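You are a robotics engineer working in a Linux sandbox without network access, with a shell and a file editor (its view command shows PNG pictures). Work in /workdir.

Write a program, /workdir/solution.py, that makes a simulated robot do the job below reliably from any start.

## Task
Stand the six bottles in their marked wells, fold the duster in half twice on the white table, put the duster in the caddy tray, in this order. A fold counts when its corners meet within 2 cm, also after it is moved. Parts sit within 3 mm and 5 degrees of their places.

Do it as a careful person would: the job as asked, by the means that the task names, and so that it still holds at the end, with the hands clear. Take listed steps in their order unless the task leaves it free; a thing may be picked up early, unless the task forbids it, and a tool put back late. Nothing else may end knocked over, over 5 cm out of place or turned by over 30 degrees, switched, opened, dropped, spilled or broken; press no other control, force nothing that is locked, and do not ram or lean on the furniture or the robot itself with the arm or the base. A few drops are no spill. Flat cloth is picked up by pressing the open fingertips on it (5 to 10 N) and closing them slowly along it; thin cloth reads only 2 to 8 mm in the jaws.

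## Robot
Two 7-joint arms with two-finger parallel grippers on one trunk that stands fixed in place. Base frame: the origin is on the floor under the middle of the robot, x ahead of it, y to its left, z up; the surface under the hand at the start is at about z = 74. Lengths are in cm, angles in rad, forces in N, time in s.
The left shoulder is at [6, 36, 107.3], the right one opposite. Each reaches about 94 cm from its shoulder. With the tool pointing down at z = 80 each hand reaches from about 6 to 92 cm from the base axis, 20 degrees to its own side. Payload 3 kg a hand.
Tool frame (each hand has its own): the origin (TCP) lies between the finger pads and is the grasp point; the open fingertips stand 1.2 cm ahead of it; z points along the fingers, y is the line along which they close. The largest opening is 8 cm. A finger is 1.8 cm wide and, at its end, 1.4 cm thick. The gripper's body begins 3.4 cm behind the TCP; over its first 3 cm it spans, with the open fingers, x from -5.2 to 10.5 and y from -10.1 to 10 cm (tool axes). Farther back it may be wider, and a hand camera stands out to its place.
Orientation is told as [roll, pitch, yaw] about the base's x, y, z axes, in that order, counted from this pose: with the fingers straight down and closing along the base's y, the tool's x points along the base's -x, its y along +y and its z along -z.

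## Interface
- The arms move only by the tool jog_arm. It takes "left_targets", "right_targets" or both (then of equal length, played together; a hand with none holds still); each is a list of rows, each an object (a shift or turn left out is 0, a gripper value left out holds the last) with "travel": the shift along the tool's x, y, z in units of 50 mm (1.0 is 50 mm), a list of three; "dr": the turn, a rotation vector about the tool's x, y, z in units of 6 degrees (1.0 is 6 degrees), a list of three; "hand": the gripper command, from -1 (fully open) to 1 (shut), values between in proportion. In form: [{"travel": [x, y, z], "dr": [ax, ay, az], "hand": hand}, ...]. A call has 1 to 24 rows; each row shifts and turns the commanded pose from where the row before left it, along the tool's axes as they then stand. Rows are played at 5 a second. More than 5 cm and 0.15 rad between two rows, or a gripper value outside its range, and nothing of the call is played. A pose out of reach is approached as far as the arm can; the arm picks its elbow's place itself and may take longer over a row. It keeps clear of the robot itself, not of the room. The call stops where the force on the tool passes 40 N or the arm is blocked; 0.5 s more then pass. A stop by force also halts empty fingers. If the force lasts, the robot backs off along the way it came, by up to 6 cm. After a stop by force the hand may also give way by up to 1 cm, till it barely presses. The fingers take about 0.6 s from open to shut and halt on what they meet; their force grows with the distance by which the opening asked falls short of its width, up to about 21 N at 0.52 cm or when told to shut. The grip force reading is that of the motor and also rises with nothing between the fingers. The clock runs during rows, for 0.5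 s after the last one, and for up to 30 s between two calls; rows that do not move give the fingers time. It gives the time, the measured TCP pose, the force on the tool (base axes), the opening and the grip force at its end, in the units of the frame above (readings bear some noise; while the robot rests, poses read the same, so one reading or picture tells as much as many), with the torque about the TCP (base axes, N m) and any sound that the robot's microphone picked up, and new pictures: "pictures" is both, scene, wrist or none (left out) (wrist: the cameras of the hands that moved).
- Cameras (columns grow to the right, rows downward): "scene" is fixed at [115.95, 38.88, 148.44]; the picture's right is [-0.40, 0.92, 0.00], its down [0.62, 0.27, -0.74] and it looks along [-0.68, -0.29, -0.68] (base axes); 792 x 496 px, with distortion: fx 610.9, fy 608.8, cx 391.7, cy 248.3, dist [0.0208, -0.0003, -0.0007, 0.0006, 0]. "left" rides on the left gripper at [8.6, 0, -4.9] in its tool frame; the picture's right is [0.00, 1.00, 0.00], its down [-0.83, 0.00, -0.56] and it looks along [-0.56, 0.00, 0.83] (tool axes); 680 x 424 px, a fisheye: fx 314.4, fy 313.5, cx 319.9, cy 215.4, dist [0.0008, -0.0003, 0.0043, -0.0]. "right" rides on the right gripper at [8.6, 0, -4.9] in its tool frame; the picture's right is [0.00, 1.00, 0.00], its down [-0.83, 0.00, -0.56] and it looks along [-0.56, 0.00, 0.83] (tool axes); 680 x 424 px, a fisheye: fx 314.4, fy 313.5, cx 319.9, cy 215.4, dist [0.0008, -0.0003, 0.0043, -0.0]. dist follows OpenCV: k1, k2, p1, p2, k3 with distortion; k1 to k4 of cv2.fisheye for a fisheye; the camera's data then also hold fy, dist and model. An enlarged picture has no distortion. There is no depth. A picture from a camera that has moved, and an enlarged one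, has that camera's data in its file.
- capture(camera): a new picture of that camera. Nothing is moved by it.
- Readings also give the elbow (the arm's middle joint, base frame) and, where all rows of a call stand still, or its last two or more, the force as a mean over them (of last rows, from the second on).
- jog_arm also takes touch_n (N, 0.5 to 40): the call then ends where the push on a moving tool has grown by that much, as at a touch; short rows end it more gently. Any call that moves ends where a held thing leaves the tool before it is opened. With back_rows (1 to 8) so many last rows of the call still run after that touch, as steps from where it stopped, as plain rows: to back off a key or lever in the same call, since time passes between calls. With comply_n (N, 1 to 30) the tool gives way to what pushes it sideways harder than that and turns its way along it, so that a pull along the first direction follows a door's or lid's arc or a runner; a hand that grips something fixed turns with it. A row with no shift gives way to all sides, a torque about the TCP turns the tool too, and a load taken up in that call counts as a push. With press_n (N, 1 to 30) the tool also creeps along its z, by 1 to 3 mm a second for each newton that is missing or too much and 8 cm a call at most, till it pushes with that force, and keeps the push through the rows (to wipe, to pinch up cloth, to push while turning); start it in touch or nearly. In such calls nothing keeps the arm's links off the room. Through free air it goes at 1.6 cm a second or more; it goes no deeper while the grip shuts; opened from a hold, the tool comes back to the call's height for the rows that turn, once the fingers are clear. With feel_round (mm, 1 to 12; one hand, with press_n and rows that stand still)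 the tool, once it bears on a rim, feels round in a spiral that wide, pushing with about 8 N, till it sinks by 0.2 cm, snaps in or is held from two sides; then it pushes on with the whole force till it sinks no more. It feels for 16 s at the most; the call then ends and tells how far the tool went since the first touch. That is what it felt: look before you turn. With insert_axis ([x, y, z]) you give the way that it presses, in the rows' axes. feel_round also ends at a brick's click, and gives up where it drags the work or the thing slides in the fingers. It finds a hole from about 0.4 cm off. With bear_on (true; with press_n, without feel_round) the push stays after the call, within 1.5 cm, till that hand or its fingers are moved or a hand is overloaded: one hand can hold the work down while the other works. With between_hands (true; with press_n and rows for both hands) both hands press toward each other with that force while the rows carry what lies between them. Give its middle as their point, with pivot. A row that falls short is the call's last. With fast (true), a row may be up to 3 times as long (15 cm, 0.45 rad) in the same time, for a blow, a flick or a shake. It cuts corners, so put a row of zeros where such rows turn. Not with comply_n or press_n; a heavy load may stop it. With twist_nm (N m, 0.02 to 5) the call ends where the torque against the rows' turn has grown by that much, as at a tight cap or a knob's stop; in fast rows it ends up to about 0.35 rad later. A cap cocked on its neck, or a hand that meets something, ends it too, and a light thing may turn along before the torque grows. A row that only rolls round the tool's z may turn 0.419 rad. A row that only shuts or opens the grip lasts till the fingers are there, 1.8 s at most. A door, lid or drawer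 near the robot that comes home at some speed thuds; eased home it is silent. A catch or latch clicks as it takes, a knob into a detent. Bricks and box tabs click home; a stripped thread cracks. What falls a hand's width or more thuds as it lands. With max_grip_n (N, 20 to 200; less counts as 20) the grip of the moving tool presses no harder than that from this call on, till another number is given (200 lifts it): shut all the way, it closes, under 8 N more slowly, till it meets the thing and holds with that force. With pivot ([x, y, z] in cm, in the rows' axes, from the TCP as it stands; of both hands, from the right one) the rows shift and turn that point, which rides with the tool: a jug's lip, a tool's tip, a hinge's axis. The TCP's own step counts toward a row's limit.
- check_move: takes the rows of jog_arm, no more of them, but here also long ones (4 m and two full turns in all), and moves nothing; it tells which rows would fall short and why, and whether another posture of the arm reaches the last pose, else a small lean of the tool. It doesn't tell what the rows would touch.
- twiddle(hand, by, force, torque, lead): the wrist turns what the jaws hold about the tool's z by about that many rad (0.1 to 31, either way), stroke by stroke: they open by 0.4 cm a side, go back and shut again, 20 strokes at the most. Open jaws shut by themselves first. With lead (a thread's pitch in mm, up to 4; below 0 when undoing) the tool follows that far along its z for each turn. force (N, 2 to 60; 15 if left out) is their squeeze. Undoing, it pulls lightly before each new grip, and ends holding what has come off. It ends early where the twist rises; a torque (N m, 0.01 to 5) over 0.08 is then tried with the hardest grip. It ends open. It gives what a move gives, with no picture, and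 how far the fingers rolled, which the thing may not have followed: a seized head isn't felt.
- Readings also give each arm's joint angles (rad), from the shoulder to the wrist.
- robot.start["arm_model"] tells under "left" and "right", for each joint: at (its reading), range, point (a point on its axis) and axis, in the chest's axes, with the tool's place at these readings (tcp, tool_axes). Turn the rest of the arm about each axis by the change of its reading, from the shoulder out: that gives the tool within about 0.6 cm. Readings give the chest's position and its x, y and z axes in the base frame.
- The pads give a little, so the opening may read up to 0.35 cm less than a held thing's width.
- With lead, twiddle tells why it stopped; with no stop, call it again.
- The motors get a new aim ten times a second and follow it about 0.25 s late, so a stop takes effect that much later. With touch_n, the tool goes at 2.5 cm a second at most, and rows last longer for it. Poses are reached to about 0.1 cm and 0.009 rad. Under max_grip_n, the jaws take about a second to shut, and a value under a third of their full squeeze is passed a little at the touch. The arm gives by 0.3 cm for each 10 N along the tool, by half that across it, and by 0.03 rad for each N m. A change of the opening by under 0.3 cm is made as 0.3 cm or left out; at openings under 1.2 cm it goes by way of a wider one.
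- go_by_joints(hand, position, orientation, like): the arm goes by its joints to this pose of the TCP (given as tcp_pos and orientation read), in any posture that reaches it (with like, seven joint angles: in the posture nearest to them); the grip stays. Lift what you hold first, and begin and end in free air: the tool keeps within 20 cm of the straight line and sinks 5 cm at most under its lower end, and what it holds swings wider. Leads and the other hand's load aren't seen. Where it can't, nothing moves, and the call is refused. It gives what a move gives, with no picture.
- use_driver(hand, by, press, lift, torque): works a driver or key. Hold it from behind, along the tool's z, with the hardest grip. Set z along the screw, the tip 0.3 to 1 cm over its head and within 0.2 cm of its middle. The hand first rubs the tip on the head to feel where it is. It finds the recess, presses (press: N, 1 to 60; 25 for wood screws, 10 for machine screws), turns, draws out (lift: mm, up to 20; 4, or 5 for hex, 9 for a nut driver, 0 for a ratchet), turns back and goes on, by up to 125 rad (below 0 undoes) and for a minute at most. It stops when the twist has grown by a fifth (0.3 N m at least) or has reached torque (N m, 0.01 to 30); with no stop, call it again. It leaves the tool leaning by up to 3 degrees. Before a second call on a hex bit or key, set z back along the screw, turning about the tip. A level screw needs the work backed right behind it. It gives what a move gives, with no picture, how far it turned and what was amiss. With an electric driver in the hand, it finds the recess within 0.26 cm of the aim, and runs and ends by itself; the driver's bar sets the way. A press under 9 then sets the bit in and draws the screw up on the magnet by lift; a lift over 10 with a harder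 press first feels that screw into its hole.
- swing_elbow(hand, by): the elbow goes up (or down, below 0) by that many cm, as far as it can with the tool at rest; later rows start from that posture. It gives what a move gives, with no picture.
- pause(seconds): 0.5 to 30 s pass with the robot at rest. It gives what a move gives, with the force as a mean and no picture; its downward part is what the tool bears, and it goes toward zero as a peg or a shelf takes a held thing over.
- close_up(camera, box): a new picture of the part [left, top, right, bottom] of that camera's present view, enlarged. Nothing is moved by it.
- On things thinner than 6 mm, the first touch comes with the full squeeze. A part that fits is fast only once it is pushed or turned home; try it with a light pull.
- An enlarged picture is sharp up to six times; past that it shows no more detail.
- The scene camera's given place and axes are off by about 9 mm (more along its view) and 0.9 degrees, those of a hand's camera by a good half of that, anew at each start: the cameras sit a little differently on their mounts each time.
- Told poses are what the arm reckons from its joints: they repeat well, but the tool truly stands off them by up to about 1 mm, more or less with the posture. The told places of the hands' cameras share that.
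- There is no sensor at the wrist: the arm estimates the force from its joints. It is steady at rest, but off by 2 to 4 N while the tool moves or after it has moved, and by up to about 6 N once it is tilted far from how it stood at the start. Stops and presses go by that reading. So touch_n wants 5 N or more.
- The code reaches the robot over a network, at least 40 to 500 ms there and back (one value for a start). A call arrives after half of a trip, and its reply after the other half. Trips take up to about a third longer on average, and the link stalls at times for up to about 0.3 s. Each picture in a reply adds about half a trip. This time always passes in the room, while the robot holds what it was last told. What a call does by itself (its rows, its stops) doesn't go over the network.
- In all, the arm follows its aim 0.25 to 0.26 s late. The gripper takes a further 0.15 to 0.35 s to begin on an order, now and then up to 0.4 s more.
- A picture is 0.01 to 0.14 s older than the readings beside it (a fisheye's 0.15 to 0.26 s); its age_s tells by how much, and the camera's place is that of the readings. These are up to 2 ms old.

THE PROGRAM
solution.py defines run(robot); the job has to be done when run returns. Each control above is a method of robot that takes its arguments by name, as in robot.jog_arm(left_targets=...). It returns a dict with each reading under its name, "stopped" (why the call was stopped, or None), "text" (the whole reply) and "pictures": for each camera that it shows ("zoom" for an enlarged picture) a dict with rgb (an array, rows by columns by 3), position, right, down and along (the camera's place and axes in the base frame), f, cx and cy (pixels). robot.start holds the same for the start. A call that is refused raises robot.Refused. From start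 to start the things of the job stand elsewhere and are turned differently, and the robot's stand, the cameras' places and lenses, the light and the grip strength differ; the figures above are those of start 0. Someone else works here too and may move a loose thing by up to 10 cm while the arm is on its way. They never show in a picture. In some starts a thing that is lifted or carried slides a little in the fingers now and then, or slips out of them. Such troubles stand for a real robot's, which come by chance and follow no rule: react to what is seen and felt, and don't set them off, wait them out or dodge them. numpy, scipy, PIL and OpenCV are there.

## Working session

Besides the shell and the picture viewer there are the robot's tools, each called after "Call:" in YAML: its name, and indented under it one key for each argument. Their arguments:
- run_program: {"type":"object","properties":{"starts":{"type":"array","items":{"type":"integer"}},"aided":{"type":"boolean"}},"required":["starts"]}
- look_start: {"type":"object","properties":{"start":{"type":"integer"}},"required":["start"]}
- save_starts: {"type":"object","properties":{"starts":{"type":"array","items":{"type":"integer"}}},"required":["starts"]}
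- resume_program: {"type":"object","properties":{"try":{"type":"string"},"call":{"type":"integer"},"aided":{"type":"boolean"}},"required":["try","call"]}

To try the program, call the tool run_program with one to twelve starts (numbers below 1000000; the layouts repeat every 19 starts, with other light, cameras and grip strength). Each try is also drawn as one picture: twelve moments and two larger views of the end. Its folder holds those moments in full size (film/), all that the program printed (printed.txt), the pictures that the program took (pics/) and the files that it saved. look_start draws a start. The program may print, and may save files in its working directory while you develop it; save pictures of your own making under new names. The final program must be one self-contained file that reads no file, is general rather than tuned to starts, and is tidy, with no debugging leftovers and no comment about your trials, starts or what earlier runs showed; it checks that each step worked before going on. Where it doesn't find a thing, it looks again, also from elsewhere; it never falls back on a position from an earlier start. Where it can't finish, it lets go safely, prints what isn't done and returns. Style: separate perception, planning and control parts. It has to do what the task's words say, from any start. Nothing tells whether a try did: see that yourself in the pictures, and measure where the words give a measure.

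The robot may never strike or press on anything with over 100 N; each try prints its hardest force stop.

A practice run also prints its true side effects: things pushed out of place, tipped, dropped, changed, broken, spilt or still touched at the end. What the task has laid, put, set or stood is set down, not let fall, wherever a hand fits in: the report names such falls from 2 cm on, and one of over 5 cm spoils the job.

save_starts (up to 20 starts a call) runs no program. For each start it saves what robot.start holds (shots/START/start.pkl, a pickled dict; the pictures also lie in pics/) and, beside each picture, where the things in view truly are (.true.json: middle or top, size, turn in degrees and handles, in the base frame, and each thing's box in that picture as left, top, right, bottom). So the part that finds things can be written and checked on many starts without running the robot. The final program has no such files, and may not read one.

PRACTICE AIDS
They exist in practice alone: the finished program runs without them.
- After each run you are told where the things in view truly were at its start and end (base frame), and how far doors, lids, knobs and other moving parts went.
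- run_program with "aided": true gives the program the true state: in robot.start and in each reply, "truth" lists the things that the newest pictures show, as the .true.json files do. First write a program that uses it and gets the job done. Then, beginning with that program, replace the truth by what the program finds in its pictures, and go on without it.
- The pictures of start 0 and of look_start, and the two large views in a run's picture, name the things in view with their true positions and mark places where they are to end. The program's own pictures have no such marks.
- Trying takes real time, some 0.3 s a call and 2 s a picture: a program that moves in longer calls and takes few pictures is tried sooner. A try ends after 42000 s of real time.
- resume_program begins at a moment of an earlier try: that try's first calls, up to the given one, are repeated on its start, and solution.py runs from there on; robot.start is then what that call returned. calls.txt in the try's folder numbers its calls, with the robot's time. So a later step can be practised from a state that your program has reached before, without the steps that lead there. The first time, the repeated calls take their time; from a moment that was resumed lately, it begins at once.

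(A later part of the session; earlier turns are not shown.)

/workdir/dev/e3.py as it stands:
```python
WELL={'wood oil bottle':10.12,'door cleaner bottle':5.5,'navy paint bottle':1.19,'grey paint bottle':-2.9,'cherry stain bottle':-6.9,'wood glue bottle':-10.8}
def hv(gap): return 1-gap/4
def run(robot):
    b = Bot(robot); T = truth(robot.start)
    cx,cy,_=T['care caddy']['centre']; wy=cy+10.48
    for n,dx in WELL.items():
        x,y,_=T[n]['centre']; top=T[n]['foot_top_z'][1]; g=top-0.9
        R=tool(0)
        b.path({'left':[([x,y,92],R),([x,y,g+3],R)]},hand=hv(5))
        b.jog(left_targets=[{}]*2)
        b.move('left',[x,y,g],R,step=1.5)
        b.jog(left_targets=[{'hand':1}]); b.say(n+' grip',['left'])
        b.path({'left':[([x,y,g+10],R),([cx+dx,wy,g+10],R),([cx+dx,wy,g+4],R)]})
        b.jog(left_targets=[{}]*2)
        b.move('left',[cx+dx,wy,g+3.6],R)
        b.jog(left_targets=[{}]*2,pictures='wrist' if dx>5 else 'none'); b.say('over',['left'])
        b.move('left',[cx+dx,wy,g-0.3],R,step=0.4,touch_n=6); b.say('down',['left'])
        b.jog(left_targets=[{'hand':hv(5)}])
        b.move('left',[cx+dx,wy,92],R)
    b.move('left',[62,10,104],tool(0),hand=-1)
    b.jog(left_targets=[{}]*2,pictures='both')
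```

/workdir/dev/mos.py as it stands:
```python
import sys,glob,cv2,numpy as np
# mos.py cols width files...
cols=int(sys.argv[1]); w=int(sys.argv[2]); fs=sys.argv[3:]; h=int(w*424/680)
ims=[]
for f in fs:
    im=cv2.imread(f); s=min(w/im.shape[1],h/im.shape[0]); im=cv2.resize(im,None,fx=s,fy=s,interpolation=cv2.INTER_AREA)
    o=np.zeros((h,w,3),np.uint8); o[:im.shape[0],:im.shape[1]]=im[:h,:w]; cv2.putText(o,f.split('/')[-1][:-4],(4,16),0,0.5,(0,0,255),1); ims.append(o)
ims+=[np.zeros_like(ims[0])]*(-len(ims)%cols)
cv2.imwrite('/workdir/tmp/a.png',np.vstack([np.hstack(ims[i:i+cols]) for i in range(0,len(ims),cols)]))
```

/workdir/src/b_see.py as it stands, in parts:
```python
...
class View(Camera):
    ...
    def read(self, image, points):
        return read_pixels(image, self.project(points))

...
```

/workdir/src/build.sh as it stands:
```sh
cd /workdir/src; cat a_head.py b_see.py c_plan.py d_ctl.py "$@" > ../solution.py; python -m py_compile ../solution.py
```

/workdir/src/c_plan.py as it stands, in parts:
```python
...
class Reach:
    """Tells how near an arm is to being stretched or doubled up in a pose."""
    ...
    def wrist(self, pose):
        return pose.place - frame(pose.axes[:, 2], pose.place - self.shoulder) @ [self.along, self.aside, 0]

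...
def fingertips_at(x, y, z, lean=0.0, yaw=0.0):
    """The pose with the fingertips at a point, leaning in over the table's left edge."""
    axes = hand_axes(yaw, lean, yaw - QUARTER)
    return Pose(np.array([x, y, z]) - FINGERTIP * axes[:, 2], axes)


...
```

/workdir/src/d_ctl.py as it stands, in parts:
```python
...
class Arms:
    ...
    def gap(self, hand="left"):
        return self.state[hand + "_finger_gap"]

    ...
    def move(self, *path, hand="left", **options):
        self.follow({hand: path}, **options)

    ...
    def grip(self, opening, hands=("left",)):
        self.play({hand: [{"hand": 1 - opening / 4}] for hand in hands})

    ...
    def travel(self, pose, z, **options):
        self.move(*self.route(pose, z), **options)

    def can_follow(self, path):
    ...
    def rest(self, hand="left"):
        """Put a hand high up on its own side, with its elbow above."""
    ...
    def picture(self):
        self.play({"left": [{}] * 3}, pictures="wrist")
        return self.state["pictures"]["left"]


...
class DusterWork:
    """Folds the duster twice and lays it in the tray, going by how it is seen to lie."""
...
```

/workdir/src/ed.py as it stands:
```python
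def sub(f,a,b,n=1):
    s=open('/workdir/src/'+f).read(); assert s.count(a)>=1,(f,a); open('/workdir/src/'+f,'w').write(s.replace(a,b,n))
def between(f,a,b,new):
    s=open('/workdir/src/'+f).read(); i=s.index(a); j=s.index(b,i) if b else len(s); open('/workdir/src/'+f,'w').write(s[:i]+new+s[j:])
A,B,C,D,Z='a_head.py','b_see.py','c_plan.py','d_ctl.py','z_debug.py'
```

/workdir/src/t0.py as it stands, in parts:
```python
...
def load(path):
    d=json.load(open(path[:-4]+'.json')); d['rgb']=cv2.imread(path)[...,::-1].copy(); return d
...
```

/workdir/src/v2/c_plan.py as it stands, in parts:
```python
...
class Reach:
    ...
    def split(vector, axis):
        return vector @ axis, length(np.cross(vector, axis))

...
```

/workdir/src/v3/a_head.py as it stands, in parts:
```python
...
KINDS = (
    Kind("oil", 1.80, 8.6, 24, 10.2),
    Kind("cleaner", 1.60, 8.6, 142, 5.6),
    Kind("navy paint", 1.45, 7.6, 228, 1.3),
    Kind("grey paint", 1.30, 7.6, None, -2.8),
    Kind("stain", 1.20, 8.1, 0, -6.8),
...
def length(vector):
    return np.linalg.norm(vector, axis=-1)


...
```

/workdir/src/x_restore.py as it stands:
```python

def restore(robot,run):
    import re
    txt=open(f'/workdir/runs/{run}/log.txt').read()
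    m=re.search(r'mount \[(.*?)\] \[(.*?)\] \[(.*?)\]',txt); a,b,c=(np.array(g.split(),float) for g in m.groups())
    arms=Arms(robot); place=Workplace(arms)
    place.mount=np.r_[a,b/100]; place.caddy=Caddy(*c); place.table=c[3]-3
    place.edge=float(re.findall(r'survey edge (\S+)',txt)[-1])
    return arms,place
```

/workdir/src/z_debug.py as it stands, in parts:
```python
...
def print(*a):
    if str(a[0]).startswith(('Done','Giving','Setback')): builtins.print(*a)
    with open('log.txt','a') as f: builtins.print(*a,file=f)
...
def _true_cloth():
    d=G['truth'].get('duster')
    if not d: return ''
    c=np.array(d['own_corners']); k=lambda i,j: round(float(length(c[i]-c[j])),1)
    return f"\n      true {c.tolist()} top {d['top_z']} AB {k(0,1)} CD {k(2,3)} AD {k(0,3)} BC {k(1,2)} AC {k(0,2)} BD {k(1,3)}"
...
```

```bash
cd /workdir/runs; for r in 9513 57011 19003 3804 13315 24 15217; do echo "=== $r"; awk '/cloth/{f=1} f' 041_start$r/log.txt | grep -v "rest \|low look\|^Setback" | cut -c1-250 | head -24; done
```

```text
=== 9513
[260] cloth [[87.8, 11.5], [59.3, 15.0], [55.6, -14.1], [84.8, -17.4]] [28.71 29.33 29.39 29.06] None None area 866 
      true [[88.2, 11.6, 74.1], [59.1, 15.0, 74.2], [55.3, -14.4, 74.1], [84.9, -17.9, 74.2]] top 74.4 AB 29.3 CD 29.8 AD 29.7 BC 29.6 AC 41.9 BD 41.8
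[279] pinched [(array([73.04,  8.44, 75.5 ]), 0.21), (array([ 70.94, -10.88,  75.43]), 0.21)]
[302] cloth [[70.7, 29.6], [57.2, 31.0], [56.9, 0.9], [71.4, 1.2]] [13.57 30.1  14.5  28.41] [64.08 29.72] [64.2   1.12] area 417 
      true [[71.2, 30.3, 73.4], [70.4, 30.2, 72.6], [71.2, 1.0, 74.1], [71.4, 0.9, 74.4]] top 75.5 AB 1.1 CD 0.4 AD 29.4 BC 29.2 AC 29.3 BD 29.4
[309] clamped [64.21 29.77 74.57] 0.29 [2.4, 0.7, 5.0]
[313] lower end [63.4  14.98] [64.2  15.17] [63.99 35.38 88.02] 0.27 
      true [[70.9, 34.3, 88.2], [70.1, 35.5, 88.2], [70.5, 14.9, 74.1], [70.7, 14.9, 74.4]] top 88.5 AB 1.4 CD 0.4 AD 23.8 BC 25.0 AC 24.0 BD 24.8
[315] lower end [63.4  16.69] [63.4  16.28] [64.03 36.82 88.18] 0.27 
      true [[70.9, 35.7, 88.3], [70.2, 37.0, 88.3], [70.5, 16.6, 74.1], [70.7, 16.6, 74.4]] top 88.7 AB 1.5 CD 0.4 AD 23.6 BC 24.9 AC 23.8 BD 24.7
[324] cloth [[69.9, 30.1], [56.0, 28.9], [55.9, 16.8], [70.6, 16.8]] [13.95 12.1  14.7  13.32] [63.35 30.04] [63.3  16.84] area 194 
      true [[70.3, 16.8, 74.5], [69.9, 17.7, 74.9], [70.5, 16.6, 74.1], [70.7, 16.6, 74.2]] top 76.0 AB 1.1 CD 0.2 AD 0.5 BC 1.5 AC 0.5 BD 1.5
[324] SETBACK ('the duster lies neither flat nor neatly folded',) [(array([62.73, 24.17, 93.94]), [1.04, 0.501, -0.922, 1.95, 0.469, 1.073, -0.113], 6.04), (array([ 48.04, -38.07, 111.85]), [0.965, -0.674, -0.846, 2.351, -0.503, 1.314, 0.38], 4.0)]
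[339] cloth [[69.9, 30.1], [55.9, 28.9], [56.0, 16.9], [70.6, 16.9]] [14.05 12.   14.6  13.22] [63.4  30.13] [63.4  16.83] area 193 
      true [[70.3, 16.8, 74.5], [69.9, 17.7, 74.9], [70.5, 16.6, 74.1], [70.7, 16.6, 74.2]] top 76.0 AB 1.1 CD 0.2 AD 0.5 BC 1.5 AC 0.5 BD 1.5
[339] SETBACK ('the duster lies neither flat nor neatly folded',) [(array([ 58.25,  22.84, 103.85]), [1.246, 0.161, -1.049, 2.023, 0.18, 1.185, 0.113], 5.05), (array([ 48.04, -38.04, 112.01]), [0.963, -0.672, -0.841, 2.347, -0.497, 1.316, 0.379], 5.0
[351] cloth [[69.9, 30.1], [56.0, 29.0], [56.0, 16.9], [70.6, 16.9]] [13.94 12.1  14.6  13.22] [63.45 30.1 ] [63.35 16.8 ] area 193 
      true [[70.3, 16.8, 74.5], [69.9, 17.7, 74.9], [70.5, 16.6, 74.1], [70.7, 16.6, 74.2]] top 76.0 AB 1.1 CD 0.2 AD 0.5 BC 1.5 AC 0.5 BD 1.5
[351] SETBACK ('the duster lies neither flat nor neatly folded',) [(array([ 58.37,  22.82, 103.94]), [1.265, 0.173, -1.072, 2.014, 0.188, 1.194, 0.106], 5.05), (array([ 48.  , -37.99, 112.01]), [0.96, -0.672, -0.84, 2.351, -0.497, 1.316, 0.379], 5.01
[363] cloth [[69.9, 30.2], [56.0, 29.0], [56.0, 16.9], [70.6, 16.9]] [13.95 12.1  14.6  13.32] [63.45 30.1 ] [63.35 16.8 ] area 194 
      true [[70.3, 16.8, 74.5], [69.9, 17.7, 74.9], [70.5, 16.6, 74.1], [70.7, 16.6, 74.2]] top 76.0 AB 1.1 CD 0.2 AD 0.5 BC 1.5 AC 0.5 BD 1.5
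[363] SETBACK ('the duster lies neither flat nor neatly folded',) [(array([ 58.43,  22.91, 103.91]), [1.281, 0.183, -1.093, 2.014, 0.199, 1.196, 0.096], 5.05), (array([ 48.01, -37.98, 112.  ]), [0.955, -0.67, -0.833, 2.353, -0.499, 1.312, 0.386], 5.0
Giving up, as the duster lies neither flat nor neatly folded. Not done: the second fold, putting the duster in the tray.
=== 57011
[269] cloth [[88.7, 2.5], [60.2, 5.7], [56.8, -23.3], [86.0, -26.4]] [28.68 29.2  29.36 29.03] None None area 865 
      true [[89.1, 2.8, 74.1], [60.0, 5.9, 74.2], [56.6, -23.6, 74.1], [86.2, -26.7, 74.2]] top 74.4 AB 29.3 CD 29.8 AD 29.6 BC 29.7 AC 41.9 BD 41.8
[286] pinched [(array([74.07, -0.75, 75.54]), 0.2), (array([ 72.01, -20.14,  75.47]), 0.2)]
[308] cloth [[70.5, 19.5], [57.2, 20.6], [57.2, -9.7], [71.5, -9.1]] [13.35 30.3  14.31 28.62] [64.05 19.65] [64.35 -9.25] area 419 
      true [[71.2, 20.1, 73.4], [70.5, 20.1, 72.9], [71.2, -9.2, 74.1], [71.6, -9.2, 74.3]] top 75.4 AB 0.9 CD 0.4 AD 29.3 BC 29.3 AC 29.3 BD 29.4
[315] clamped [64.07 19.47 74.55] 0.26 [1.7, 1.0, 7.1]
[319] lower end [64.05  5.88] [64.35  4.8 ] [64.   25.29 88.04] 0.26 
      true [[71.2, 24.6, 88.5], [70.4, 26.0, 88.6], [71.0, 6.0, 74.1], [71.4, 6.0, 74.3]] top 88.8 AB 1.6 CD 0.4 AD 23.4 BC 24.7 AC 23.5 BD 24.6
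[329] cloth [[70.8, 19.9], [56.6, 19.8], [56.6, 6.1], [71.1, 6.0]] [14.2 13.7 14.5 13.9] [63.9  19.96] [63.9   5.76] area 209 
      true [[71.0, 6.0, 74.5], [70.7, 6.3, 75.0], [70.9, 6.1, 74.1], [71.3, 6.2, 74.2]] top 76.6 AB 0.7 CD 0.4 AD 0.5 BC 0.9 AC 0.4 BD 1.0
[334] wells 6 [39.42 -6.73 -0.   77.  ]
[342] clamped [63.93 19.49 74.56] 0.41 [-0.1, 0.3, 6.4]
[348] SETBACK ('a pose was out of reach',) [(array([71.31, -0.41, 92.25]), [2.862, -1.133, -1.944, 1.445, -1.211, 1.141, 2.068], 0.38), (array([ 47.93, -37.92, 112.05]), [0.576, -0.497, -0.543, 2.365, -0.262, 1.23, 0.182], 4.0)]
[352] SETBACK ('a pose was out of reach',) [(array([71.13, -2.02, 90.28]), [2.854, -1.73, -1.363, 1.414, -1.897, 1.595, 2.075], 0.38), (array([ 47.93, -37.92, 112.05]), [0.576, -0.497, -0.543, 2.365, -0.262, 1.23, 0.182], 4.0)]
Giving up, as a pose was out of reach. Not done: putting the duster in the tray.
=== 19003
[258] cloth [[84.5, 20.5], [55.9, 17.7], [58.6, -11.4], [87.7, -8.4]] [28.74 29.22 29.25 29.08] None None area 864 
      true [[84.8, 20.6, 74.1], [55.6, 17.7, 74.2], [58.4, -11.9, 74.1], [88.0, -8.8, 74.2]] top 74.4 AB 29.3 CD 29.8 AD 29.6 BC 29.7 AC 41.9 BD 41.9
[277] pinched [(array([70.81, 14.35, 75.5 ]), 0.2), (array([72.76, -5.09, 75.45]), 0.2)]
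[301] cloth [[70.8, 33.8], [56.7, 33.4], [56.9, 6.2], [71.2, 6.4]] [14.11 27.2  14.3  27.4 ] [64.   33.59] [64.15  6.39] area 394 
      true [[71.4, 35.0, 72.6], [71.0, 34.8, 72.1], [71.0, 6.0, 74.1], [71.4, 6.1, 74.3]] top 75.2 AB 0.7 CD 0.5 AD 28.9 BC 28.9 AC 29.0 BD 28.8
[308] clamped [64.01 34.83 74.4 ] 0.78 [-2.4, -1.6, 1.0]
[313] lower end [64.1  21.02] [64.15 20.44] [63.98 40.43 88.14] 0.32 
      true [[70.4, 40.2, 88.8], [68.6, 44.3, 85.7], [71.3, 20.6, 74.1], [71.6, 21.1, 74.4]] top 88.8 AB 5.4 CD 0.7 AD 24.0 BC 26.5 AC 24.5 BD 26.0
[315] lower end [64.1  21.03] [64.1  21.27] [63.99 40.71 88.2 ] 0.32 
      true [[70.4, 40.4, 88.8], [68.6, 44.5, 85.7], [71.3, 20.6, 74.1], [71.6, 21.1, 74.3]] top 88.8 AB 5.4 CD 0.6 AD 24.2 BC 26.7 AC 24.7 BD 26.2
[325] cloth [[70.7, 35.1], [56.6, 34.4], [57.0, 20.8], [72.2, 21.2]] [14.12 13.61 15.21 13.98] [64.15 35.34] [64.35 20.24] area 225 
      true [[69.4, 18.6, 74.8], [71.4, 21.5, 75.8], [71.3, 20.6, 74.1], [71.7, 21.1, 74.3]] top 76.9 AB 3.7 CD 0.7 AD 3.4 BC 1.9 AC 2.8 BD 1.6
[331] wells 6 [39.36  8.42 -0.   76.99]
[339] clamped [64.19 34.78 74.59] 0.35 [-1.3, -4.1, 10.6]
[347] SETBACK ('a pose was out of reach',) [(array([72.92, 10.91, 92.27]), [2.848, -0.738, -2.367, 1.691, -0.773, 0.759, 2.07], 0.32), (array([ 48.07, -38.03, 112.  ]), [1.038, -0.726, -0.89, 2.342, -0.559, 1.351, 0.428], 4.0)]
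[351] SETBACK ('a pose was out of reach',) [(array([70.49, 11.57, 88.59]), [2.841, -0.726, -2.409, 1.798, -0.784, 0.656, 2.082], 0.32), (array([ 48.07, -38.03, 111.99]), [1.038, -0.726, -0.888, 2.342, -0.559, 1.351, 0.428], 4.0)]
Giving up, as a pose was out of reach. Not done: putting the duster in the tray.
=== 3804
[266] cloth [[83.1, 19.5], [54.4, 17.6], [56.3, -11.6], [85.4, -9.5]] [28.76 29.26 29.18 29.09] None None area 863 
      true [[83.3, 20.0, 74.1], [54.1, 17.8, 74.2], [56.1, -11.8, 74.1], [85.7, -9.6, 74.2]] top 74.4 AB 29.3 CD 29.7 AD 29.7 BC 29.7 AC 41.8 BD 41.8
[290] pinched [(array([69.14, 13.77, 75.53]), 0.2), (array([70.58, -5.73, 75.49]), 0.2)]
[314] cloth [[70.6, 34.5], [57.3, 35.8], [57.1, 5.9], [71.5, 6.3]] [13.36 29.9  14.41 28.21] [64.2  34.25] [64.35  6.05] area 412 
      true [[71.3, 35.3, 73.1], [70.6, 35.0, 72.1], [71.2, 6.0, 74.1], [71.6, 6.2, 74.3]] top 75.4 AB 1.3 CD 0.5 AD 29.1 BC 29.1 AC 29.3 BD 28.9
[322] clamped [64.28 34.45 74.57] 0.26 [0.3, -1.1, 4.8]
[327] lower end [64.08 20.12] [64.35 20.1 ] [64.18 40.16 87.98] 0.26 
      true [[71.4, 39.9, 88.4], [70.5, 41.1, 88.5], [71.0, 20.1, 74.1], [71.4, 20.3, 74.3]] top 89.0 AB 1.5 CD 0.5 AD 24.1 BC 25.5 AC 24.4 BD 25.2
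[330] lower end [64.05 21.36] [64.08 21.03] [64.22 41.16 88.21] 0.26 
      true [[71.4, 40.8, 88.7], [70.6, 41.9, 88.7], [71.0, 21.3, 74.1], [71.4, 21.5, 74.3]] top 89.2 AB 1.4 CD 0.5 AD 24.1 BC 25.3 AC 24.4 BD 25.0
[340] cloth [[70.6, 35.0], [56.5, 34.3], [56.7, 21.1], [71.1, 21.3]] [14.12 13.2  14.4  13.71] [63.95 34.82] [63.9  21.02] area 204 
      true [[71.0, 21.3, 74.5], [70.8, 21.7, 74.8], [71.0, 21.3, 74.1], [71.4, 21.5, 74.2]] top 75.9 AB 0.5 CD 0.5 AD 0.5 BC 0.8 AC 0.4 BD 0.9
[346] wells 6 [39.41  8.21 -0.01 76.98]
[355] clamped [63.98 34.47 74.44] 1.32 [2.6, -0.3, 1.3]
[377] cloth [[47.0, 9.8], [31.9, 12.4], [29.6, -0.9], [43.9, -4.2]] [15.32 13.5  14.68 14.34] [39.2  11.68] [37.5  -2.72] area 211 
      true [[47.3, 9.9, 75.1], [46.2, 10.2, 75.4], [46.3, 10.3, 74.7], [46.9, 9.5, 74.9]] top 77.0 AB 1.2 CD 1.0 AD 0.6 BC 0.7 AC 1.1 BD 1.1
[377] SETBACK ('the duster does not lie folded in the tray',) [(array([38.12,  5.77, 93.87]), [2.491, 0.281, -1.756, 2.475, 0.483, 0.892, 0.372], 6.01), (array([ 47.99, -37.96, 112.18]), [1.03, -0.719, -0.88, 2.339, -0.546, 1.354, 0.422], 4.03)]
[410] SETBACK ('the duster was not found',) [(array([  8.33,   3.89, 103.86]), [0.747, -0.833, 0.635, 2.747, 0.623, 1.25, 0.958], 5.02), (array([ 48.02, -37.98, 112.  ]), [1.023, -0.721, -0.878, 2.349, -0.555, 1.339, 0.424], 5.02)]
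[438] SETBACK ('the duster was not found',) [(array([  8.24,   4.13, 103.94]), [0.84, -0.805, 0.555, 2.761, 0.565, 1.213, 1.004], 5.02), (array([ 47.98, -38.02, 112.01]), [1.019, -0.719, -0.878, 2.346, -0.546, 1.34, 0.426], 5.02)]
[465] SETBACK ('the duster was not found',) [(array([  8.27,   4.05, 104.03]), [0.929, -0.764, 0.473, 2.763, 0.503, 1.182, 1.059], 5.02), (array([ 47.98, -37.99, 111.97]), [1.031, -0.728, -0.885, 2.346, -0.553, 1.346, 0.426], 5.02)]
[488] SETBACK ('the duster was not found',) [(array([  8.25,   4.06, 103.8 ]), [1.03, -0.737, 0.384, 2.775, 0.436, 1.141, 1.117], 5.02), (array([ 48.  , -38.06, 112.02]), [1.03, -0.724, -0.883, 2.344, -0.552, 1.346, 0.422], 5.02)]
Giving up, as the duster was not found. Not done: putting the duster in the tray.
=== 13315
[242] cloth [[85.4, 5.0], [56.7, 2.5], [59.3, -26.8], [88.4, -24.0]] [28.81 29.42 29.23 29.15] None None area 868 
      true [[85.7, 5.3, 74.1], [56.6, 2.6, 74.2], [59.0, -27.0, 74.1], [88.7, -24.2, 74.2]] top 74.4 AB 29.2 CD 29.8 AD 29.7 BC 29.7 AC 41.9 BD 41.8
[261] pinched [(array([71.67, -1.12, 75.51]), 0.21), (array([ 73.51, -20.49,  75.5 ]), 0.21)]
[283] cloth [[71.1, 19.4], [57.8, 21.2], [57.0, -9.2], [71.3, -8.7]] [13.42 30.41 14.31 28.1 ] [64.25 19.35] [64.28 -8.9 ] area 410 
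      true [[71.6, 20.3, 73.2], [70.4, 19.9, 72.0], [70.8, -8.9, 74.1], [71.5, -8.8, 74.2]] top 75.6 AB 1.7 CD 0.7 AD 29.1 BC 28.9 AC 29.2 BD 28.8
[293] clamped [64.3  19.76 74.46] 0.33 [1.0, -4.1, 4.4]
[297] lower end [63.85  5.77] [64.28  5.15] [64.16 25.34 88.  ] 0.33 
      true [[71.3, 27.1, 88.0], [67.3, 28.7, 84.9], [70.6, 5.8, 74.1], [71.3, 5.9, 74.2]] top 89.3 AB 5.3 CD 0.7 AD 25.3 BC 25.5 AC 25.4 BD 25.5
[300] lower end [63.85  5.85] [63.85  6.15] [64.22 25.71 88.24] 0.33 
      true [[71.4, 27.4, 88.2], [67.4, 29.0, 85.1], [70.5, 5.9, 74.1], [71.2, 6.0, 74.2]] top 89.5 AB 5.3 CD 0.7 AD 25.6 BC 25.8 AC 25.7 BD 25.7
[303] lower end [63.85  6.2 ] [63.85  6.15] [64.32 25.99 88.25] 0.33 
      true [[71.5, 27.7, 88.2], [67.5, 29.3, 85.1], [70.5, 6.2, 74.1], [71.2, 6.3, 74.2]] top 89.6 AB 5.3 CD 0.7 AD 25.6 BC 25.8 AC 25.7 BD 25.7
[315] cloth [[70.8, 19.9], [56.4, 19.6], [56.7, 6.1], [71.0, 6.2]] [14.4 13.5 14.3 13.7] [63.8  20.01] [63.95  6.01] area 206 
      true [[70.9, 6.1, 74.6], [69.4, 6.3, 75.4], [70.6, 6.2, 74.1], [71.3, 6.3, 74.2]] top 77.0 AB 1.7 CD 0.7 AD 0.6 BC 1.8 AC 0.6 BD 2.2
[320] wells 6 [39.48 -6.68  0.   77.02]
[330] clamped [63.82 19.69 74.39] 0.9 [1.3, -3.6, -1.4]
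[354] cloth [[46.8, -1.4], [31.2, -3.6], [32.7, -16.5], [48.1, -15.1]] [15.75 12.99 15.46 13.76] [39.38 -1.62] [ 40.05 -16.22] area 221 
      true [[47.0, -1.3, 75.1], [44.1, -0.8, 75.6], [46.1, -1.8, 74.7], [47.0, -1.7, 74.9]] top 76.9 AB 3.0 CD 0.9 AD 0.4 BC 2.4 AC 1.1 BD 3.1
Done: the bottles stand in their wells and the folded duster lies in the tray.
=== 24
[394] cloth [[88.9, 22.6], [60.2, 23.1], [59.8, -6.2], [88.9, -6.3]] [28.7 29.3 29.1 28.9] None None area 860 
      true [[89.1, 23.3, 74.1], [59.8, 23.3, 74.2], [59.6, -6.4, 74.1], [89.4, -6.3, 74.2]] top 74.4 AB 29.3 CD 29.8 AD 29.6 BC 29.7 AC 41.9 BD 41.9
[411] pinched [(array([74.66, 18.04, 75.52]), 0.2), (array([74.49, -1.47, 75.54]), 0.2)]
[434] cloth [[70.7, 38.9], [57.0, 39.7], [56.8, 11.0], [71.2, 11.1]] [13.72 28.7  14.4  27.8 ] [64.1  38.55] [64.1 11.1] area 404 
      true [[71.4, 40.1, 72.8], [70.8, 40.0, 72.3], [71.1, 11.0, 74.1], [71.4, 11.1, 74.3]] top 75.1 AB 0.8 CD 0.4 AD 29.0 BC 29.1 AC 29.1 BD 29.0
[441] clamped [64.16 39.55 74.58] 0.26 [-3.6, 3.4, 2.2]
[445] lower end [63.35 25.12] [64.1  25.15] [64.14 45.19 88.16] 0.26 
      true [[71.4, 44.5, 88.1], [70.8, 45.5, 88.0], [70.3, 24.9, 74.1], [70.6, 25.1, 74.3]] top 88.8 AB 1.2 CD 0.4 AD 23.8 BC 24.9 AC 24.1 BD 24.6
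[447] lower end [63.35 26.07] [63.35 26.07] [64.05 46.26 88.24] 0.26 
      true [[71.3, 45.7, 88.2], [70.7, 46.6, 88.1], [70.3, 25.8, 74.1], [70.6, 25.9, 74.3]] top 88.9 AB 1.1 CD 0.4 AD 24.2 BC 25.1 AC 24.4 BD 24.9
[458] cloth [[70.3, 39.7], [56.2, 38.8], [56.0, 26.2], [70.6, 26.3]] [14.13 12.6  14.6  13.4 ] [63.4  39.74] [63.3  26.24] area 198 
      true [[70.2, 26.3, 74.5], [70.3, 27.2, 74.9], [70.3, 25.9, 74.1], [70.6, 26.1, 74.3]] top 75.8 AB 1.0 CD 0.4 AD 0.5 BC 1.5 AC 0.6 BD 1.3
[462] wells 6 [39.49 13.22 -0.   77.04]
[470] clamped [63.33 39.77 74.49] 0.66 [-1.8, 6.6, 1.9]
[490] cloth [[46.3, 18.1], [32.5, 17.9], [32.4, 4.0], [46.0, 3.5]] [13.8  13.9  13.61 14.6 ] [39.45 17.97] [39.68  3.27] area 203 
      true [[45.2, 18.2, 75.0], [44.3, 18.3, 75.4], [46.6, 18.4, 74.7], [45.6, 17.6, 74.9]] top 78.1 AB 1.0 CD 1.3 AD 0.7 BC 2.4 AC 1.4 BD 1.6
Done: the bottles stand in their wells and the folded duster lies in the tray.
=== 15217
[225] cloth [[89.2, 7.9], [60.6, 7.1], [61.4, -22.3], [90.6, -21.0]] [28.61 29.41 29.23 28.93] None None area 863 
      true [[89.8, 8.2, 74.1], [60.5, 7.2, 74.2], [61.2, -22.3, 74.6], [90.9, -21.4, 74.2]] top 74.7 AB 29.3 CD 29.7 AD 29.6 BC 29.5 AC 41.8 BD 41.7
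[244] pinched [(array([75.18,  2.73, 75.52]), 0.22), (array([ 75.98, -16.85,  75.52]), 0.22)]
[265] cloth [[70.8, 24.6], [57.2, 25.6], [57.1, -4.6], [71.4, -4.1]] [13.64 30.2  14.31 28.71] [64.15 24.78] [64.3  -4.32] area 421 
      true [[71.4, 24.9, 73.6], [71.0, 24.9, 73.3], [70.9, -4.6, 74.1], [71.5, -4.4, 74.2]] top 75.4 AB 0.5 CD 0.6 AD 29.3 BC 29.5 AC 29.5 BD 29.3
[273] clamped [64.21 24.55 74.61] 0.28 [0.1, -1.5, 4.3]
[277] lower end [64.4  10.88] [64.3   9.73] [64.15 30.36 88.1 ] 0.28 
      true [[71.4, 30.1, 88.2], [70.9, 31.3, 88.3], [71.1, 10.8, 74.1], [71.8, 11.0, 74.2]] top 88.8 AB 1.3 CD 0.7 AD 23.7 BC 24.9 AC 23.9 BD 24.7
[280] lower end [64.35 10.92] [64.4  11.17] [64.11 30.67 88.09] 0.28 
      true [[71.4, 30.6, 88.2], [70.9, 31.6, 88.3], [71.1, 10.8, 74.1], [71.8, 11.0, 74.2]] top 88.8 AB 1.1 CD 0.7 AD 24.1 BC 25.2 AC 24.3 BD 25.0
[282] lower end [64.38 10.94] [64.35 11.17] [64.15 30.91 88.24] 0.28 
      true [[71.4, 30.7, 88.3], [71.0, 31.8, 88.4], [71.1, 10.8, 74.1], [71.7, 11.0, 74.2]] top 88.9 AB 1.2 CD 0.6 AD 24.2 BC 25.4 AC 24.4 BD 25.2
[294] cloth [[70.9, 25.3], [56.7, 25.0], [57.6, 10.5], [71.6, 11.1]] [14.2  14.53 14.01 14.22] [64.2  25.32] [64.3  10.72] area 214 
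      true [[71.6, 10.9, 74.5], [71.5, 11.5, 74.7], [71.1, 10.9, 74.1], [71.7, 11.2, 74.2]] top 76.1 AB 0.6 CD 0.7 AD 0.4 BC 0.9 AC 0.6 BD 0.6
[299] wells 6 [39.43 -1.64  0.   76.99]
[308] clamped [64.24 24.63 74.59] 0.5 [-0.7, 0.2, 4.9]
[329] cloth [[45.9, 3.1], [31.2, 2.6], [31.7, -11.6], [46.6, -11.5]] [14.71 14.21 14.9  14.62] [38.95  3.  ] [ 39.05 -11.5 ] area 214 
      true [[46.2, 3.0, 75.0], [45.8, 3.1, 75.3], [45.7, 3.0, 74.7], [46.1, 2.8, 74.8]] top 76.0 AB 0.5 CD 0.5 AD 0.3 BC 0.6 AC 0.6 BD 0.7
Done: the bottles stand in their wells and the folded duster lies in the tray.
```

```bash
cd /workdir; cat > dev/dus.py <<'E'
import sys,re,glob,numpy as np
for d in sorted(sum((glob.glob(f'/workdir/runs/{p}*') for p in sys.argv[1:]),[])):
    try: t=open(d+'/log.txt').read()
    except OSError: continue
    e=re.findall(r'survey edge (\S+)',t)
    if not e: continue
    edge=round(float(e[-1])); out=d.split('/')[-1].replace('start','').ljust(10); stage=0
    for m in re.finditer(r'\] (cloth|lower end) .*\n\s+true (\[\[.*?\]\]) top (\S+)|clamped \[(.*?)\] (\S+)',t):
        if m[4]: out+=f' gap {m[5]}'; stage+=1; first=True; continue
        c=np.array(eval(m[2])); L=lambda i,j:np.linalg.norm(c[i]-c[j]); sp=max(L(i,j) for i in range(4) for j in range(4))
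        if m[1]=='lower end':
            if first: out+=f' lifted AB {L(0,1):.1f}'; first=False
        elif sp>35: pass
        elif sp>20: out+=f' | arc {c[2:,1].mean()+29.6-edge:.1f} droop {74.1-c[0,2]:.1f},{74.1-c[1,2]:.1f} AB {L(0,1):.1f}'
        elif stage==1: out+=f' | low {c[2:,1].mean()-edge:.1f} dA {c[0,1]-c[2:,1].mean():.1f} dB {c[1,1]-c[2:,1].mean():.1f} spread {sp:.1f} top {float(m[3])-74:.1f}'; stage=1.5
        elif stage==2.5: out+=f' | TRAY {sp:.1f} top {float(m[3])-74.6:.1f}'; stage=9
    if '|' in out: print(out)
E
python dev/dus.py 031 032 035 036 037 041; diff src/v2/d_ctl.py src/d_ctl.py | grep -n "in_fingers"; grep -n -A6 "def tray_path" src/v2/c_plan.py; grep -n OVERHANG src/v1/*.py src/v2/*.py | cut -c1-170
```

```text
032_21     | arc 2.6 droop 1.3,1.6 AB 0.7 gap 0.28 lifted AB 0.6 | low -11.9 dA -0.1 dB 0.4 spread 0.9 top 1.2 gap 0.47 | TRAY 1.9 top 2.2
032_26     | arc 2.5 droop 1.1,1.5 AB 0.6 gap 0.27 lifted AB 7.3 | low -11.7 dA -0.2 dB 0.4 spread 1.4 top 1.1 gap 1.33 | TRAY 1.4 top 2.2
032_27     | arc 2.6 droop 1.3,1.6 AB 0.6 gap 0.28 lifted AB 6.7 | low -11.7 dA 0.0 dB 0.7 spread 1.5 top 1.4 gap 0.53 | TRAY 1.9 top 1.9
032_28     | arc 2.6 droop 1.2,1.6 AB 0.6 gap 0.29 lifted AB 0.5 | low -11.9 dA -0.5 dB 0.1 spread 1.3 top 1.3 gap 0.51 | TRAY 1.1 top 2.0
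032_35     | arc 2.5 droop 1.0,1.2 AB 0.5 gap 0.27 lifted AB 7.2 | low -11.6 dA 4.1 dB 5.2 spread 7.0 top 2.3 gap 0.59 | TRAY 4.8 top 3.6
032_37     | arc 2.6 droop 0.9,1.3 AB 0.7 gap 0.26 lifted AB 1.5 | low -11.8 dA -0.5 dB 0.1 spread 0.8 top 1.8 gap 1.29 | TRAY 4.7 top 2.6
037_11414  | arc 2.4 droop 0.7,1.0 AB 0.6 gap 0.29 lifted AB 0.9 | low -11.8 dA -0.8 dB -0.1 spread 1.0 top 1.7 gap 0.49 | TRAY 0.9 top 1.3
037_13315  | arc 2.7 droop 1.0,1.9 AB 1.2 gap 1.16 lifted AB 3.5 | low -11.8 dA -1.2 dB -0.7 spread 1.2 top 2.2 gap 0.43 | TRAY 2.5 top 4.3
037_15217  | arc 2.3 droop 0.7,1.0 AB 0.5 gap 0.28 lifted AB 0.9 | low -11.9 dA -1.3 dB -1.0 spread 1.4 top 1.8 gap 0.5 | TRAY 1.2 top 1.8
037_1900   | arc 2.5 droop 0.6,1.3 AB 1.0 gap 0.27 lifted AB 1.8 | low -11.9 dA -0.8 dB -0.3 spread 1.0 top 1.2 gap 0.42 | TRAY 1.0 top 1.5
037_38005  | arc 2.4 droop 0.6,1.1 AB 0.8 gap 0.3 lifted AB 1.7 | low -11.9 dA -1.1 dB -0.9 spread 1.3 top 2.3 gap 0.44 | TRAY 1.3 top 2.1
037_57011  | arc 2.6 droop 1.1,1.4 AB 0.6 gap 0.26 lifted AB 1.3 | low -11.9 dA -1.8 dB -1.2 spread 1.8 top 1.8 gap 1.1 | TRAY 3.9 top 3.9
037_5706   | arc 2.7 droop 1.6,1.8 AB 0.5 gap 1.08 lifted AB 3.1 | low -12.1 dA -0.9 dB -0.4 spread 1.0 top 1.7 gap 0.42 | TRAY 1.2 top 2.2
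037_7610   | arc 2.5 droop 0.7,1.4 AB 0.9 gap 0.29 lifted AB 2.1 | low -11.9 dA -1.2 dB -0.7 spread 1.3 top 2.0 gap 0.47 | TRAY 1.2 top 1.9
041_13315  | arc 2.8 droop 0.9,2.1 AB 1.7 gap 0.33 lifted AB 5.3 | low -11.8 dA -0.2 dB 0.0 spread 2.2 top 3.0 gap 0.9 | TRAY 3.1 top 2.3
041_15217  | arc 2.1 droop 0.5,0.8 AB 0.5 gap 0.28 lifted AB 1.3 | low -11.9 dA -0.2 dB 0.4 spread 0.9 top 2.1 gap 0.5 | TRAY 0.7 top 1.4
041_19003  | arc 2.6 droop 1.5,2.0 AB 0.7 gap 0.78 lifted AB 5.4 | low -12.1 dA -2.2 dB 0.6 spread 3.7 top 2.9 gap 0.35
041_24     | arc 2.7 droop 1.3,1.8 AB 0.8 gap 0.26 lifted AB 1.2 | low -12.0 dA 0.3 dB 1.2 spread 1.5 top 1.8 gap 0.66 | TRAY 2.4 top 3.5
041_3804   | arc 2.7 droop 1.0,2.0 AB 1.3 gap 0.26 lifted AB 1.5 | low -11.6 dA -0.1 dB 0.3 spread 0.9 top 1.9 gap 1.32 | TRAY 1.2 top 2.4
041_57011  | arc 2.4 droop 0.7,1.2 AB 0.9 gap 0.26 lifted AB 1.6 | low -11.8 dA -0.2 dB 0.1 spread 1.0 top 2.6 gap 0.41
041_9513   | arc 2.6 droop 0.7,1.5 AB 1.1 gap 0.29 lifted AB 1.4 | low -11.4 dA 0.2 dB 1.1 spread 1.5 top 2.0
338:<         over, y = lower[0], lower[1] + in_fingers + 0.3
340:>         over, y = lower[0], lower[1] + in_fingers + 1.0
117:def tray_path(caddy, table):
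118-    """Trailed over the table and the rim, the hanging layers are combed flat before they land."""
119-    return [fingertips_at(*caddy.point(ahead, TRAY_MIDDLE)[:2], table + height, lean, caddy.yaw + QUARTER)
120-            for ahead, height, lean in ((36, 17, 0), (33, 14, 0), (20, 7.5, 0.3), (8, 7, 0.3),
121-                                        (-2, 6, 0.3), (-4.5, 3.3, 0.3))]
122-
123-
src/v1/c_plan.py:85:OVERHANG = 2.5  # of the folded strip beyond the table's edge, where it can be clamped
src/v1/c_plan.py:97:    y = edge + OVERHANG - DUSTER_SIDE / 2
src/v2/c_plan.py:93:OVERHANG = 2.5  # of the folded duster beyond the table's edge, where it can be clamped
src/v2/c_plan.py:106:    y = edge + OVERHANG - DUSTER_SIDE / 2
src/v2/d_ctl.py:470:        wanted, drawn = edge + OVERHANG + 0.45 - DUSTER_SIDE / 2, edge + 7.3
```

```bash
cd /workdir/src; cat > t17.py <<'E'
from t9 import *
import pickle
start=pickle.load(open('../shots/11/start.pkl','rb')); r=Reach(start,'left'); print(r.longest,r.shortest,r.along,r.aside,np.array(start['arm_model']['left']['range']))
for edge in (18,28,38):
  for x in (64,60):
    print(edge,x,[(l,round(r.longest-length(r.wrist(fingertips_at(x,edge+.45,74.1,l))-r.shoulder),1),round(r.longest-length(r.wrist(fingertips_at(x,edge+6,74.1,l))-r.shoulder),1)) for l in (1.3,1.45,1.57,1.75,1.9)])
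E
python t17.py; cd ../runs; grep -E " (33[6-9]|34[0-9]|35[0-6])\.[0-9] s" 041_start3804/calls.txt | tr '\n' ';'; echo; grep -E " (29[5-9]|30[0-9])\.[0-9] s" 041_start19003/calls.txt| tr '\n' ';'; echo;  grep -E " (28[0-9]|29[0-4])\.[0-9] s" 041_start13315/calls.txt| tr '\n' ';'; grep -n "lean\|1\.3" ../src/e3.py | head -20 | cut -c1-200
```

```text
71.94096724745182 21.26044768806836 20.705942 8.799047056091696 [[-2.86  2.86]
 [-1.73  1.73]
 [-2.86  2.86]
 [ 0.1   3.04]
 [-2.86  2.86]
 [-0.58  3.12]
 [-3.65  2.08]]
18 64 [(1.3, np.float64(16.5), np.float64(16.0)), (1.45, np.float64(15.0), np.float64(14.4)), (1.57, np.float64(13.8), np.float64(13.1)), (1.75, np.float64(11.6), np.float64(11.0)), (1.9, np.float64(9.8), np.float64(9.1))]
18 60 [(1.3, np.float64(20.1), np.float64(19.5)), (1.45, np.float64(18.5), np.float64(17.9)), (1.57, np.float64(17.2), np.float64(16.5)), (1.75, np.float64(15.0), np.float64(14.2)), (1.9, np.float64(13.0), np.float64(12.3))]
28 64 [(1.3, np.float64(15.2), np.float64(13.7)), (1.45, np.float64(13.5), np.float64(12.0)), (1.57, np.float64(12.2), np.float64(10.6)), (1.75, np.float64(10.0), np.float64(8.5)), (1.9, np.float64(8.3), np.float64(6.8))]
28 60 [(1.3, np.float64(18.7), np.float64(17.1)), (1.45, np.float64(16.9), np.float64(15.3)), (1.57, np.float64(15.5), np.float64(13.8)), (1.75, np.float64(13.3), np.float64(11.6)), (1.9, np.float64(11.4), np.float64(9.8))]
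38 64 [(1.3, np.float64(12.2), np.float64(9.9)), (1.45, np.float64(10.4), np.float64(8.1)), (1.57, np.float64(9.0), np.float64(6.7)), (1.75, np.float64(6.9), np.float64(4.6)), (1.9, np.float64(5.2), np.float64(3.0))]
38 60 [(1.3, np.float64(15.5), np.float64(13.1)), (1.45, np.float64(13.7), np.float64(11.2)), (1.57, np.float64(12.2), np.float64(9.7)), (1.75, np.float64(10.0), np.float64(7.5)), (1.9, np.float64(8.2), np.float64(5.9))]
153 337.5 s jog_arm;154 338.9 s jog_arm;155 340.4 s jog_arm;156 344.2 s jog_arm;157 345.6 s jog_arm;158 349.5 s jog_arm;159 351.3 s jog_arm;160 352.9 s jog_arm;161 354.6 s jog_arm;
141 296.0 s jog_arm;142 299.4 s jog_arm;143 300.8 s jog_arm;144 303.2 s jog_arm;145 304.9 s jog_arm;146 306.5 s jog_arm;147 308.2 s jog_arm;
126 281.9 s jog_arm;127 283.4 s jog_arm;128 286.7 s jog_arm;129 288.5 s jog_arm;130 290.9 s jog_arm;131 292.6 s jog_arm;
```

```bash
cd /workdir/src; cat > x6.py <<'E'
def _run(robot):
    arms,place=restore(robot,'041_start3804'); place.seated=set(KINDS)
    d=DusterWork(arms,place); table,edge=place.table,place.edge; x=63.95
    arms.rest()
    arms.travel(fingertips_at(x, edge + 8, table + 14, 0.8), table + 14, opening=7)
    print('joints',arms.state['left_joint angles'])
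    for l in (1.3,1.45,1.57,1.75,1.9): print(l,arms.can_follow([fingertips_at(x,edge+6,table+.1,l),fingertips_at(x,edge+.45,table+.1,l)]))
    arms.move(fingertips_at(x, edge + 6, table + 0.1, 1.57)); arms.picture()
    print('joints',arms.state['left_joint angles'])
    arms.move(fingertips_at(x, edge+.45, table + 0.1, 1.57), step=1.5); arms.picture()
    for g in (4.5,3,1.8,0):
        arms.grip(g); arms.picture(); print(arms.gap(),_true_cloth())
E
sh build.sh z_debug.py x_restore.py x6.py
```

```text
(no output)
```

Call:
resume_program:
  try: "041_start3804"
  call: 157
  aided: true

```text
start 3804: the program ran to its end; ended at 374 s after 20 calls; force stops 0; side effects: care cloth is still touched; picture: runs/042_start3804/film.png
truly, at the start (base frame, cm): wood oil bottle middle [55.6, 29.2, 78.3], turned 72.0 degrees; door cleaner bottle middle [72.0, 29.0, 78.3], turned -169.0 degrees; navy paint bottle middle [44.2, 25.7, 77.8], turned -12.0 degrees; grey paint bottle middle [89.2, 27.2, 77.8], turned 58.0 degrees; cherry stain bottle middle [56.8, 23.5, 78.0], turned 85.0 degrees; wood glue bottle middle [49.7, 28.7, 78.3], turned -158.0 degrees; duster middle [69.8, 4.2, 74.1], its own corners [[83.3, 20.0, 74.1], [54.1, 17.8, 74.2], [56.1, -11.8, 74.1], [85.7, -9.6, 74.2]], 100% lying open; white table top [84.0, -1.0, 74.0], turned -180.0 degrees; caddy tray top [39.5, 5.9, 74.6], turned -180.0 degrees; leaflet middle [54.6, -23.9, 87.3], turned 179.0 degrees; care caddy middle [39.5, 8.3, 75.5], turned -180.0 degrees
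truly, at the end (base frame, cm): wood oil bottle middle [49.6, 18.8, 78.9], turned 73.0 degrees; door cleaner bottle middle [45.0, 18.7, 78.9], turned -169.0 degrees; navy paint bottle middle [40.8, 18.9, 78.4], turned 62.0 degrees; grey paint bottle middle [36.7, 18.8, 78.4], turned 57.0 degrees; cherry stain bottle middle [32.7, 18.8, 78.6], turned 115.0 degrees; wood glue bottle middle [28.8, 18.8, 78.9], turned -173.0 degrees; duster middle [64.0, 28.3, 74.3], its own corners [[71.0, 21.3, 74.5], [70.8, 21.7, 74.8], [71.0, 21.3, 74.1], [71.4, 21.5, 74.2]], 26% lying open; white table top [84.0, -1.0, 74.0], turned -180.0 degrees; caddy tray top [39.5, 5.9, 74.6], turned -180.0 degrees; leaflet middle [54.6, -23.9, 87.3], turned 179.0 degrees; care caddy middle [39.5, 8.3, 75.5], turned -180.0 degrees; brown mailer right inner wall middle [96.8, 16.2, 74.1], turned to 0.0 degrees (shut 90.0, open 0.0); brown mailer right wall top middle [100.5, 16.2, 74.1], turned to 0.0 degrees (shut 90.0, open 0.0); brown mailer right front ear middle [105.5, 25.2, 74.1], turned to -0.0 degrees (shut 90.0, open 0.0); brown mailer right outer wall middle [104.2, 16.2, 74.1], turned to -0.0 degrees (shut 90.0, open 0.0)
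truly, parts that move: brown mailer right inner wall turns from 90 (shut) to 0 (open) degrees: 0 at the start, 0 to 0 on the way, 0 at the end; brown mailer right wall top turns from 90 (shut) to 0 (open) degrees: 0 at the start, 0 to 0 on the way, 0 at the end; brown mailer right front ear turns from 90 (shut) to 0 (open) degrees: -0 at the start, -0 to -0 on the way, -0 at the end; brown mailer right outer wall turns from 90 (shut) to 0 (open) degrees: -0 at the start, -0 to -0 on the way, -0 at the end; brown mailer right back ear turns from 90 (shut) to 0 (open) degrees: 0 at the start, 0 to 0 on the way, 0 at the end; brown mailer front wall turns from 90 (shut) to 0 (open) degrees: 0 at the start, 0 to 0 on the way, 0 at the end; brown mailer right lid wing turns from 90 (shut) to 0 (open) degrees: 0 at the start, 0 to 0 on the way, 0 at the end
```

```bash
cd /workdir; cut -c1-220 runs/042_start3804/log.txt; ls runs/042_start3804/pics/*left.png | tail -7 | tr '\n' ' '; python dev/mos.py 3 600 $(ls runs/042_start3804/pics/*left.png | tail -6)
```

```text
[350] rest left [ 50.04  33.92 105.96] [0.436, -0.326, -0.368, 2.428, -0.136, 1.03, 0.162]
joints [0.166, 0.585, -0.536, 1.869, 1.061, 1.37, -0.925]
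1.3 True
1.45 True
1.57 True
1.75 True
1.9 True
joints [-0.267, 1.23, -0.22, 1.384, 1.365, 1.909, -1.11]
4.55 
      true [[71.0, 21.3, 74.5], [70.8, 21.7, 74.8], [71.0, 21.3, 74.1], [71.4, 21.5, 74.2]] top 75.9 AB 0.5 CD 0.5 AD 0.5 BC 0.8 AC 0.4 BD 0.9
3.04 
      true [[71.0, 21.3, 74.5], [70.8, 21.7, 74.8], [71.0, 21.3, 74.1], [71.4, 21.5, 74.2]] top 75.9 AB 0.5 CD 0.5 AD 0.5 BC 0.8 AC 0.4 BD 0.9
1.85 
      true [[71.0, 21.3, 74.5], [70.8, 21.7, 74.8], [71.0, 21.3, 74.1], [71.4, 21.5, 74.2]] top 75.9 AB 0.5 CD 0.5 AD 0.5 BC 0.8 AC 0.4 BD 0.9
0.4 
      true [[71.0, 21.3, 74.5], [70.8, 21.7, 74.8], [71.0, 21.3, 74.1], [71.4, 21.5, 74.2]] top 75.9 AB 0.5 CD 0.5 AD 0.5 BC 0.8 AC 0.4 BD 0.9
runs/042_start3804/pics/195_left.png runs/042_start3804/pics/205_left.png runs/042_start3804/pics/207_left.png runs/042_start3804/pics/210_left.png runs/042_start3804/pics/212_left.png runs/042_start3804/pics/214_left.png runs/042_start3804/pics/216_left.png 
```

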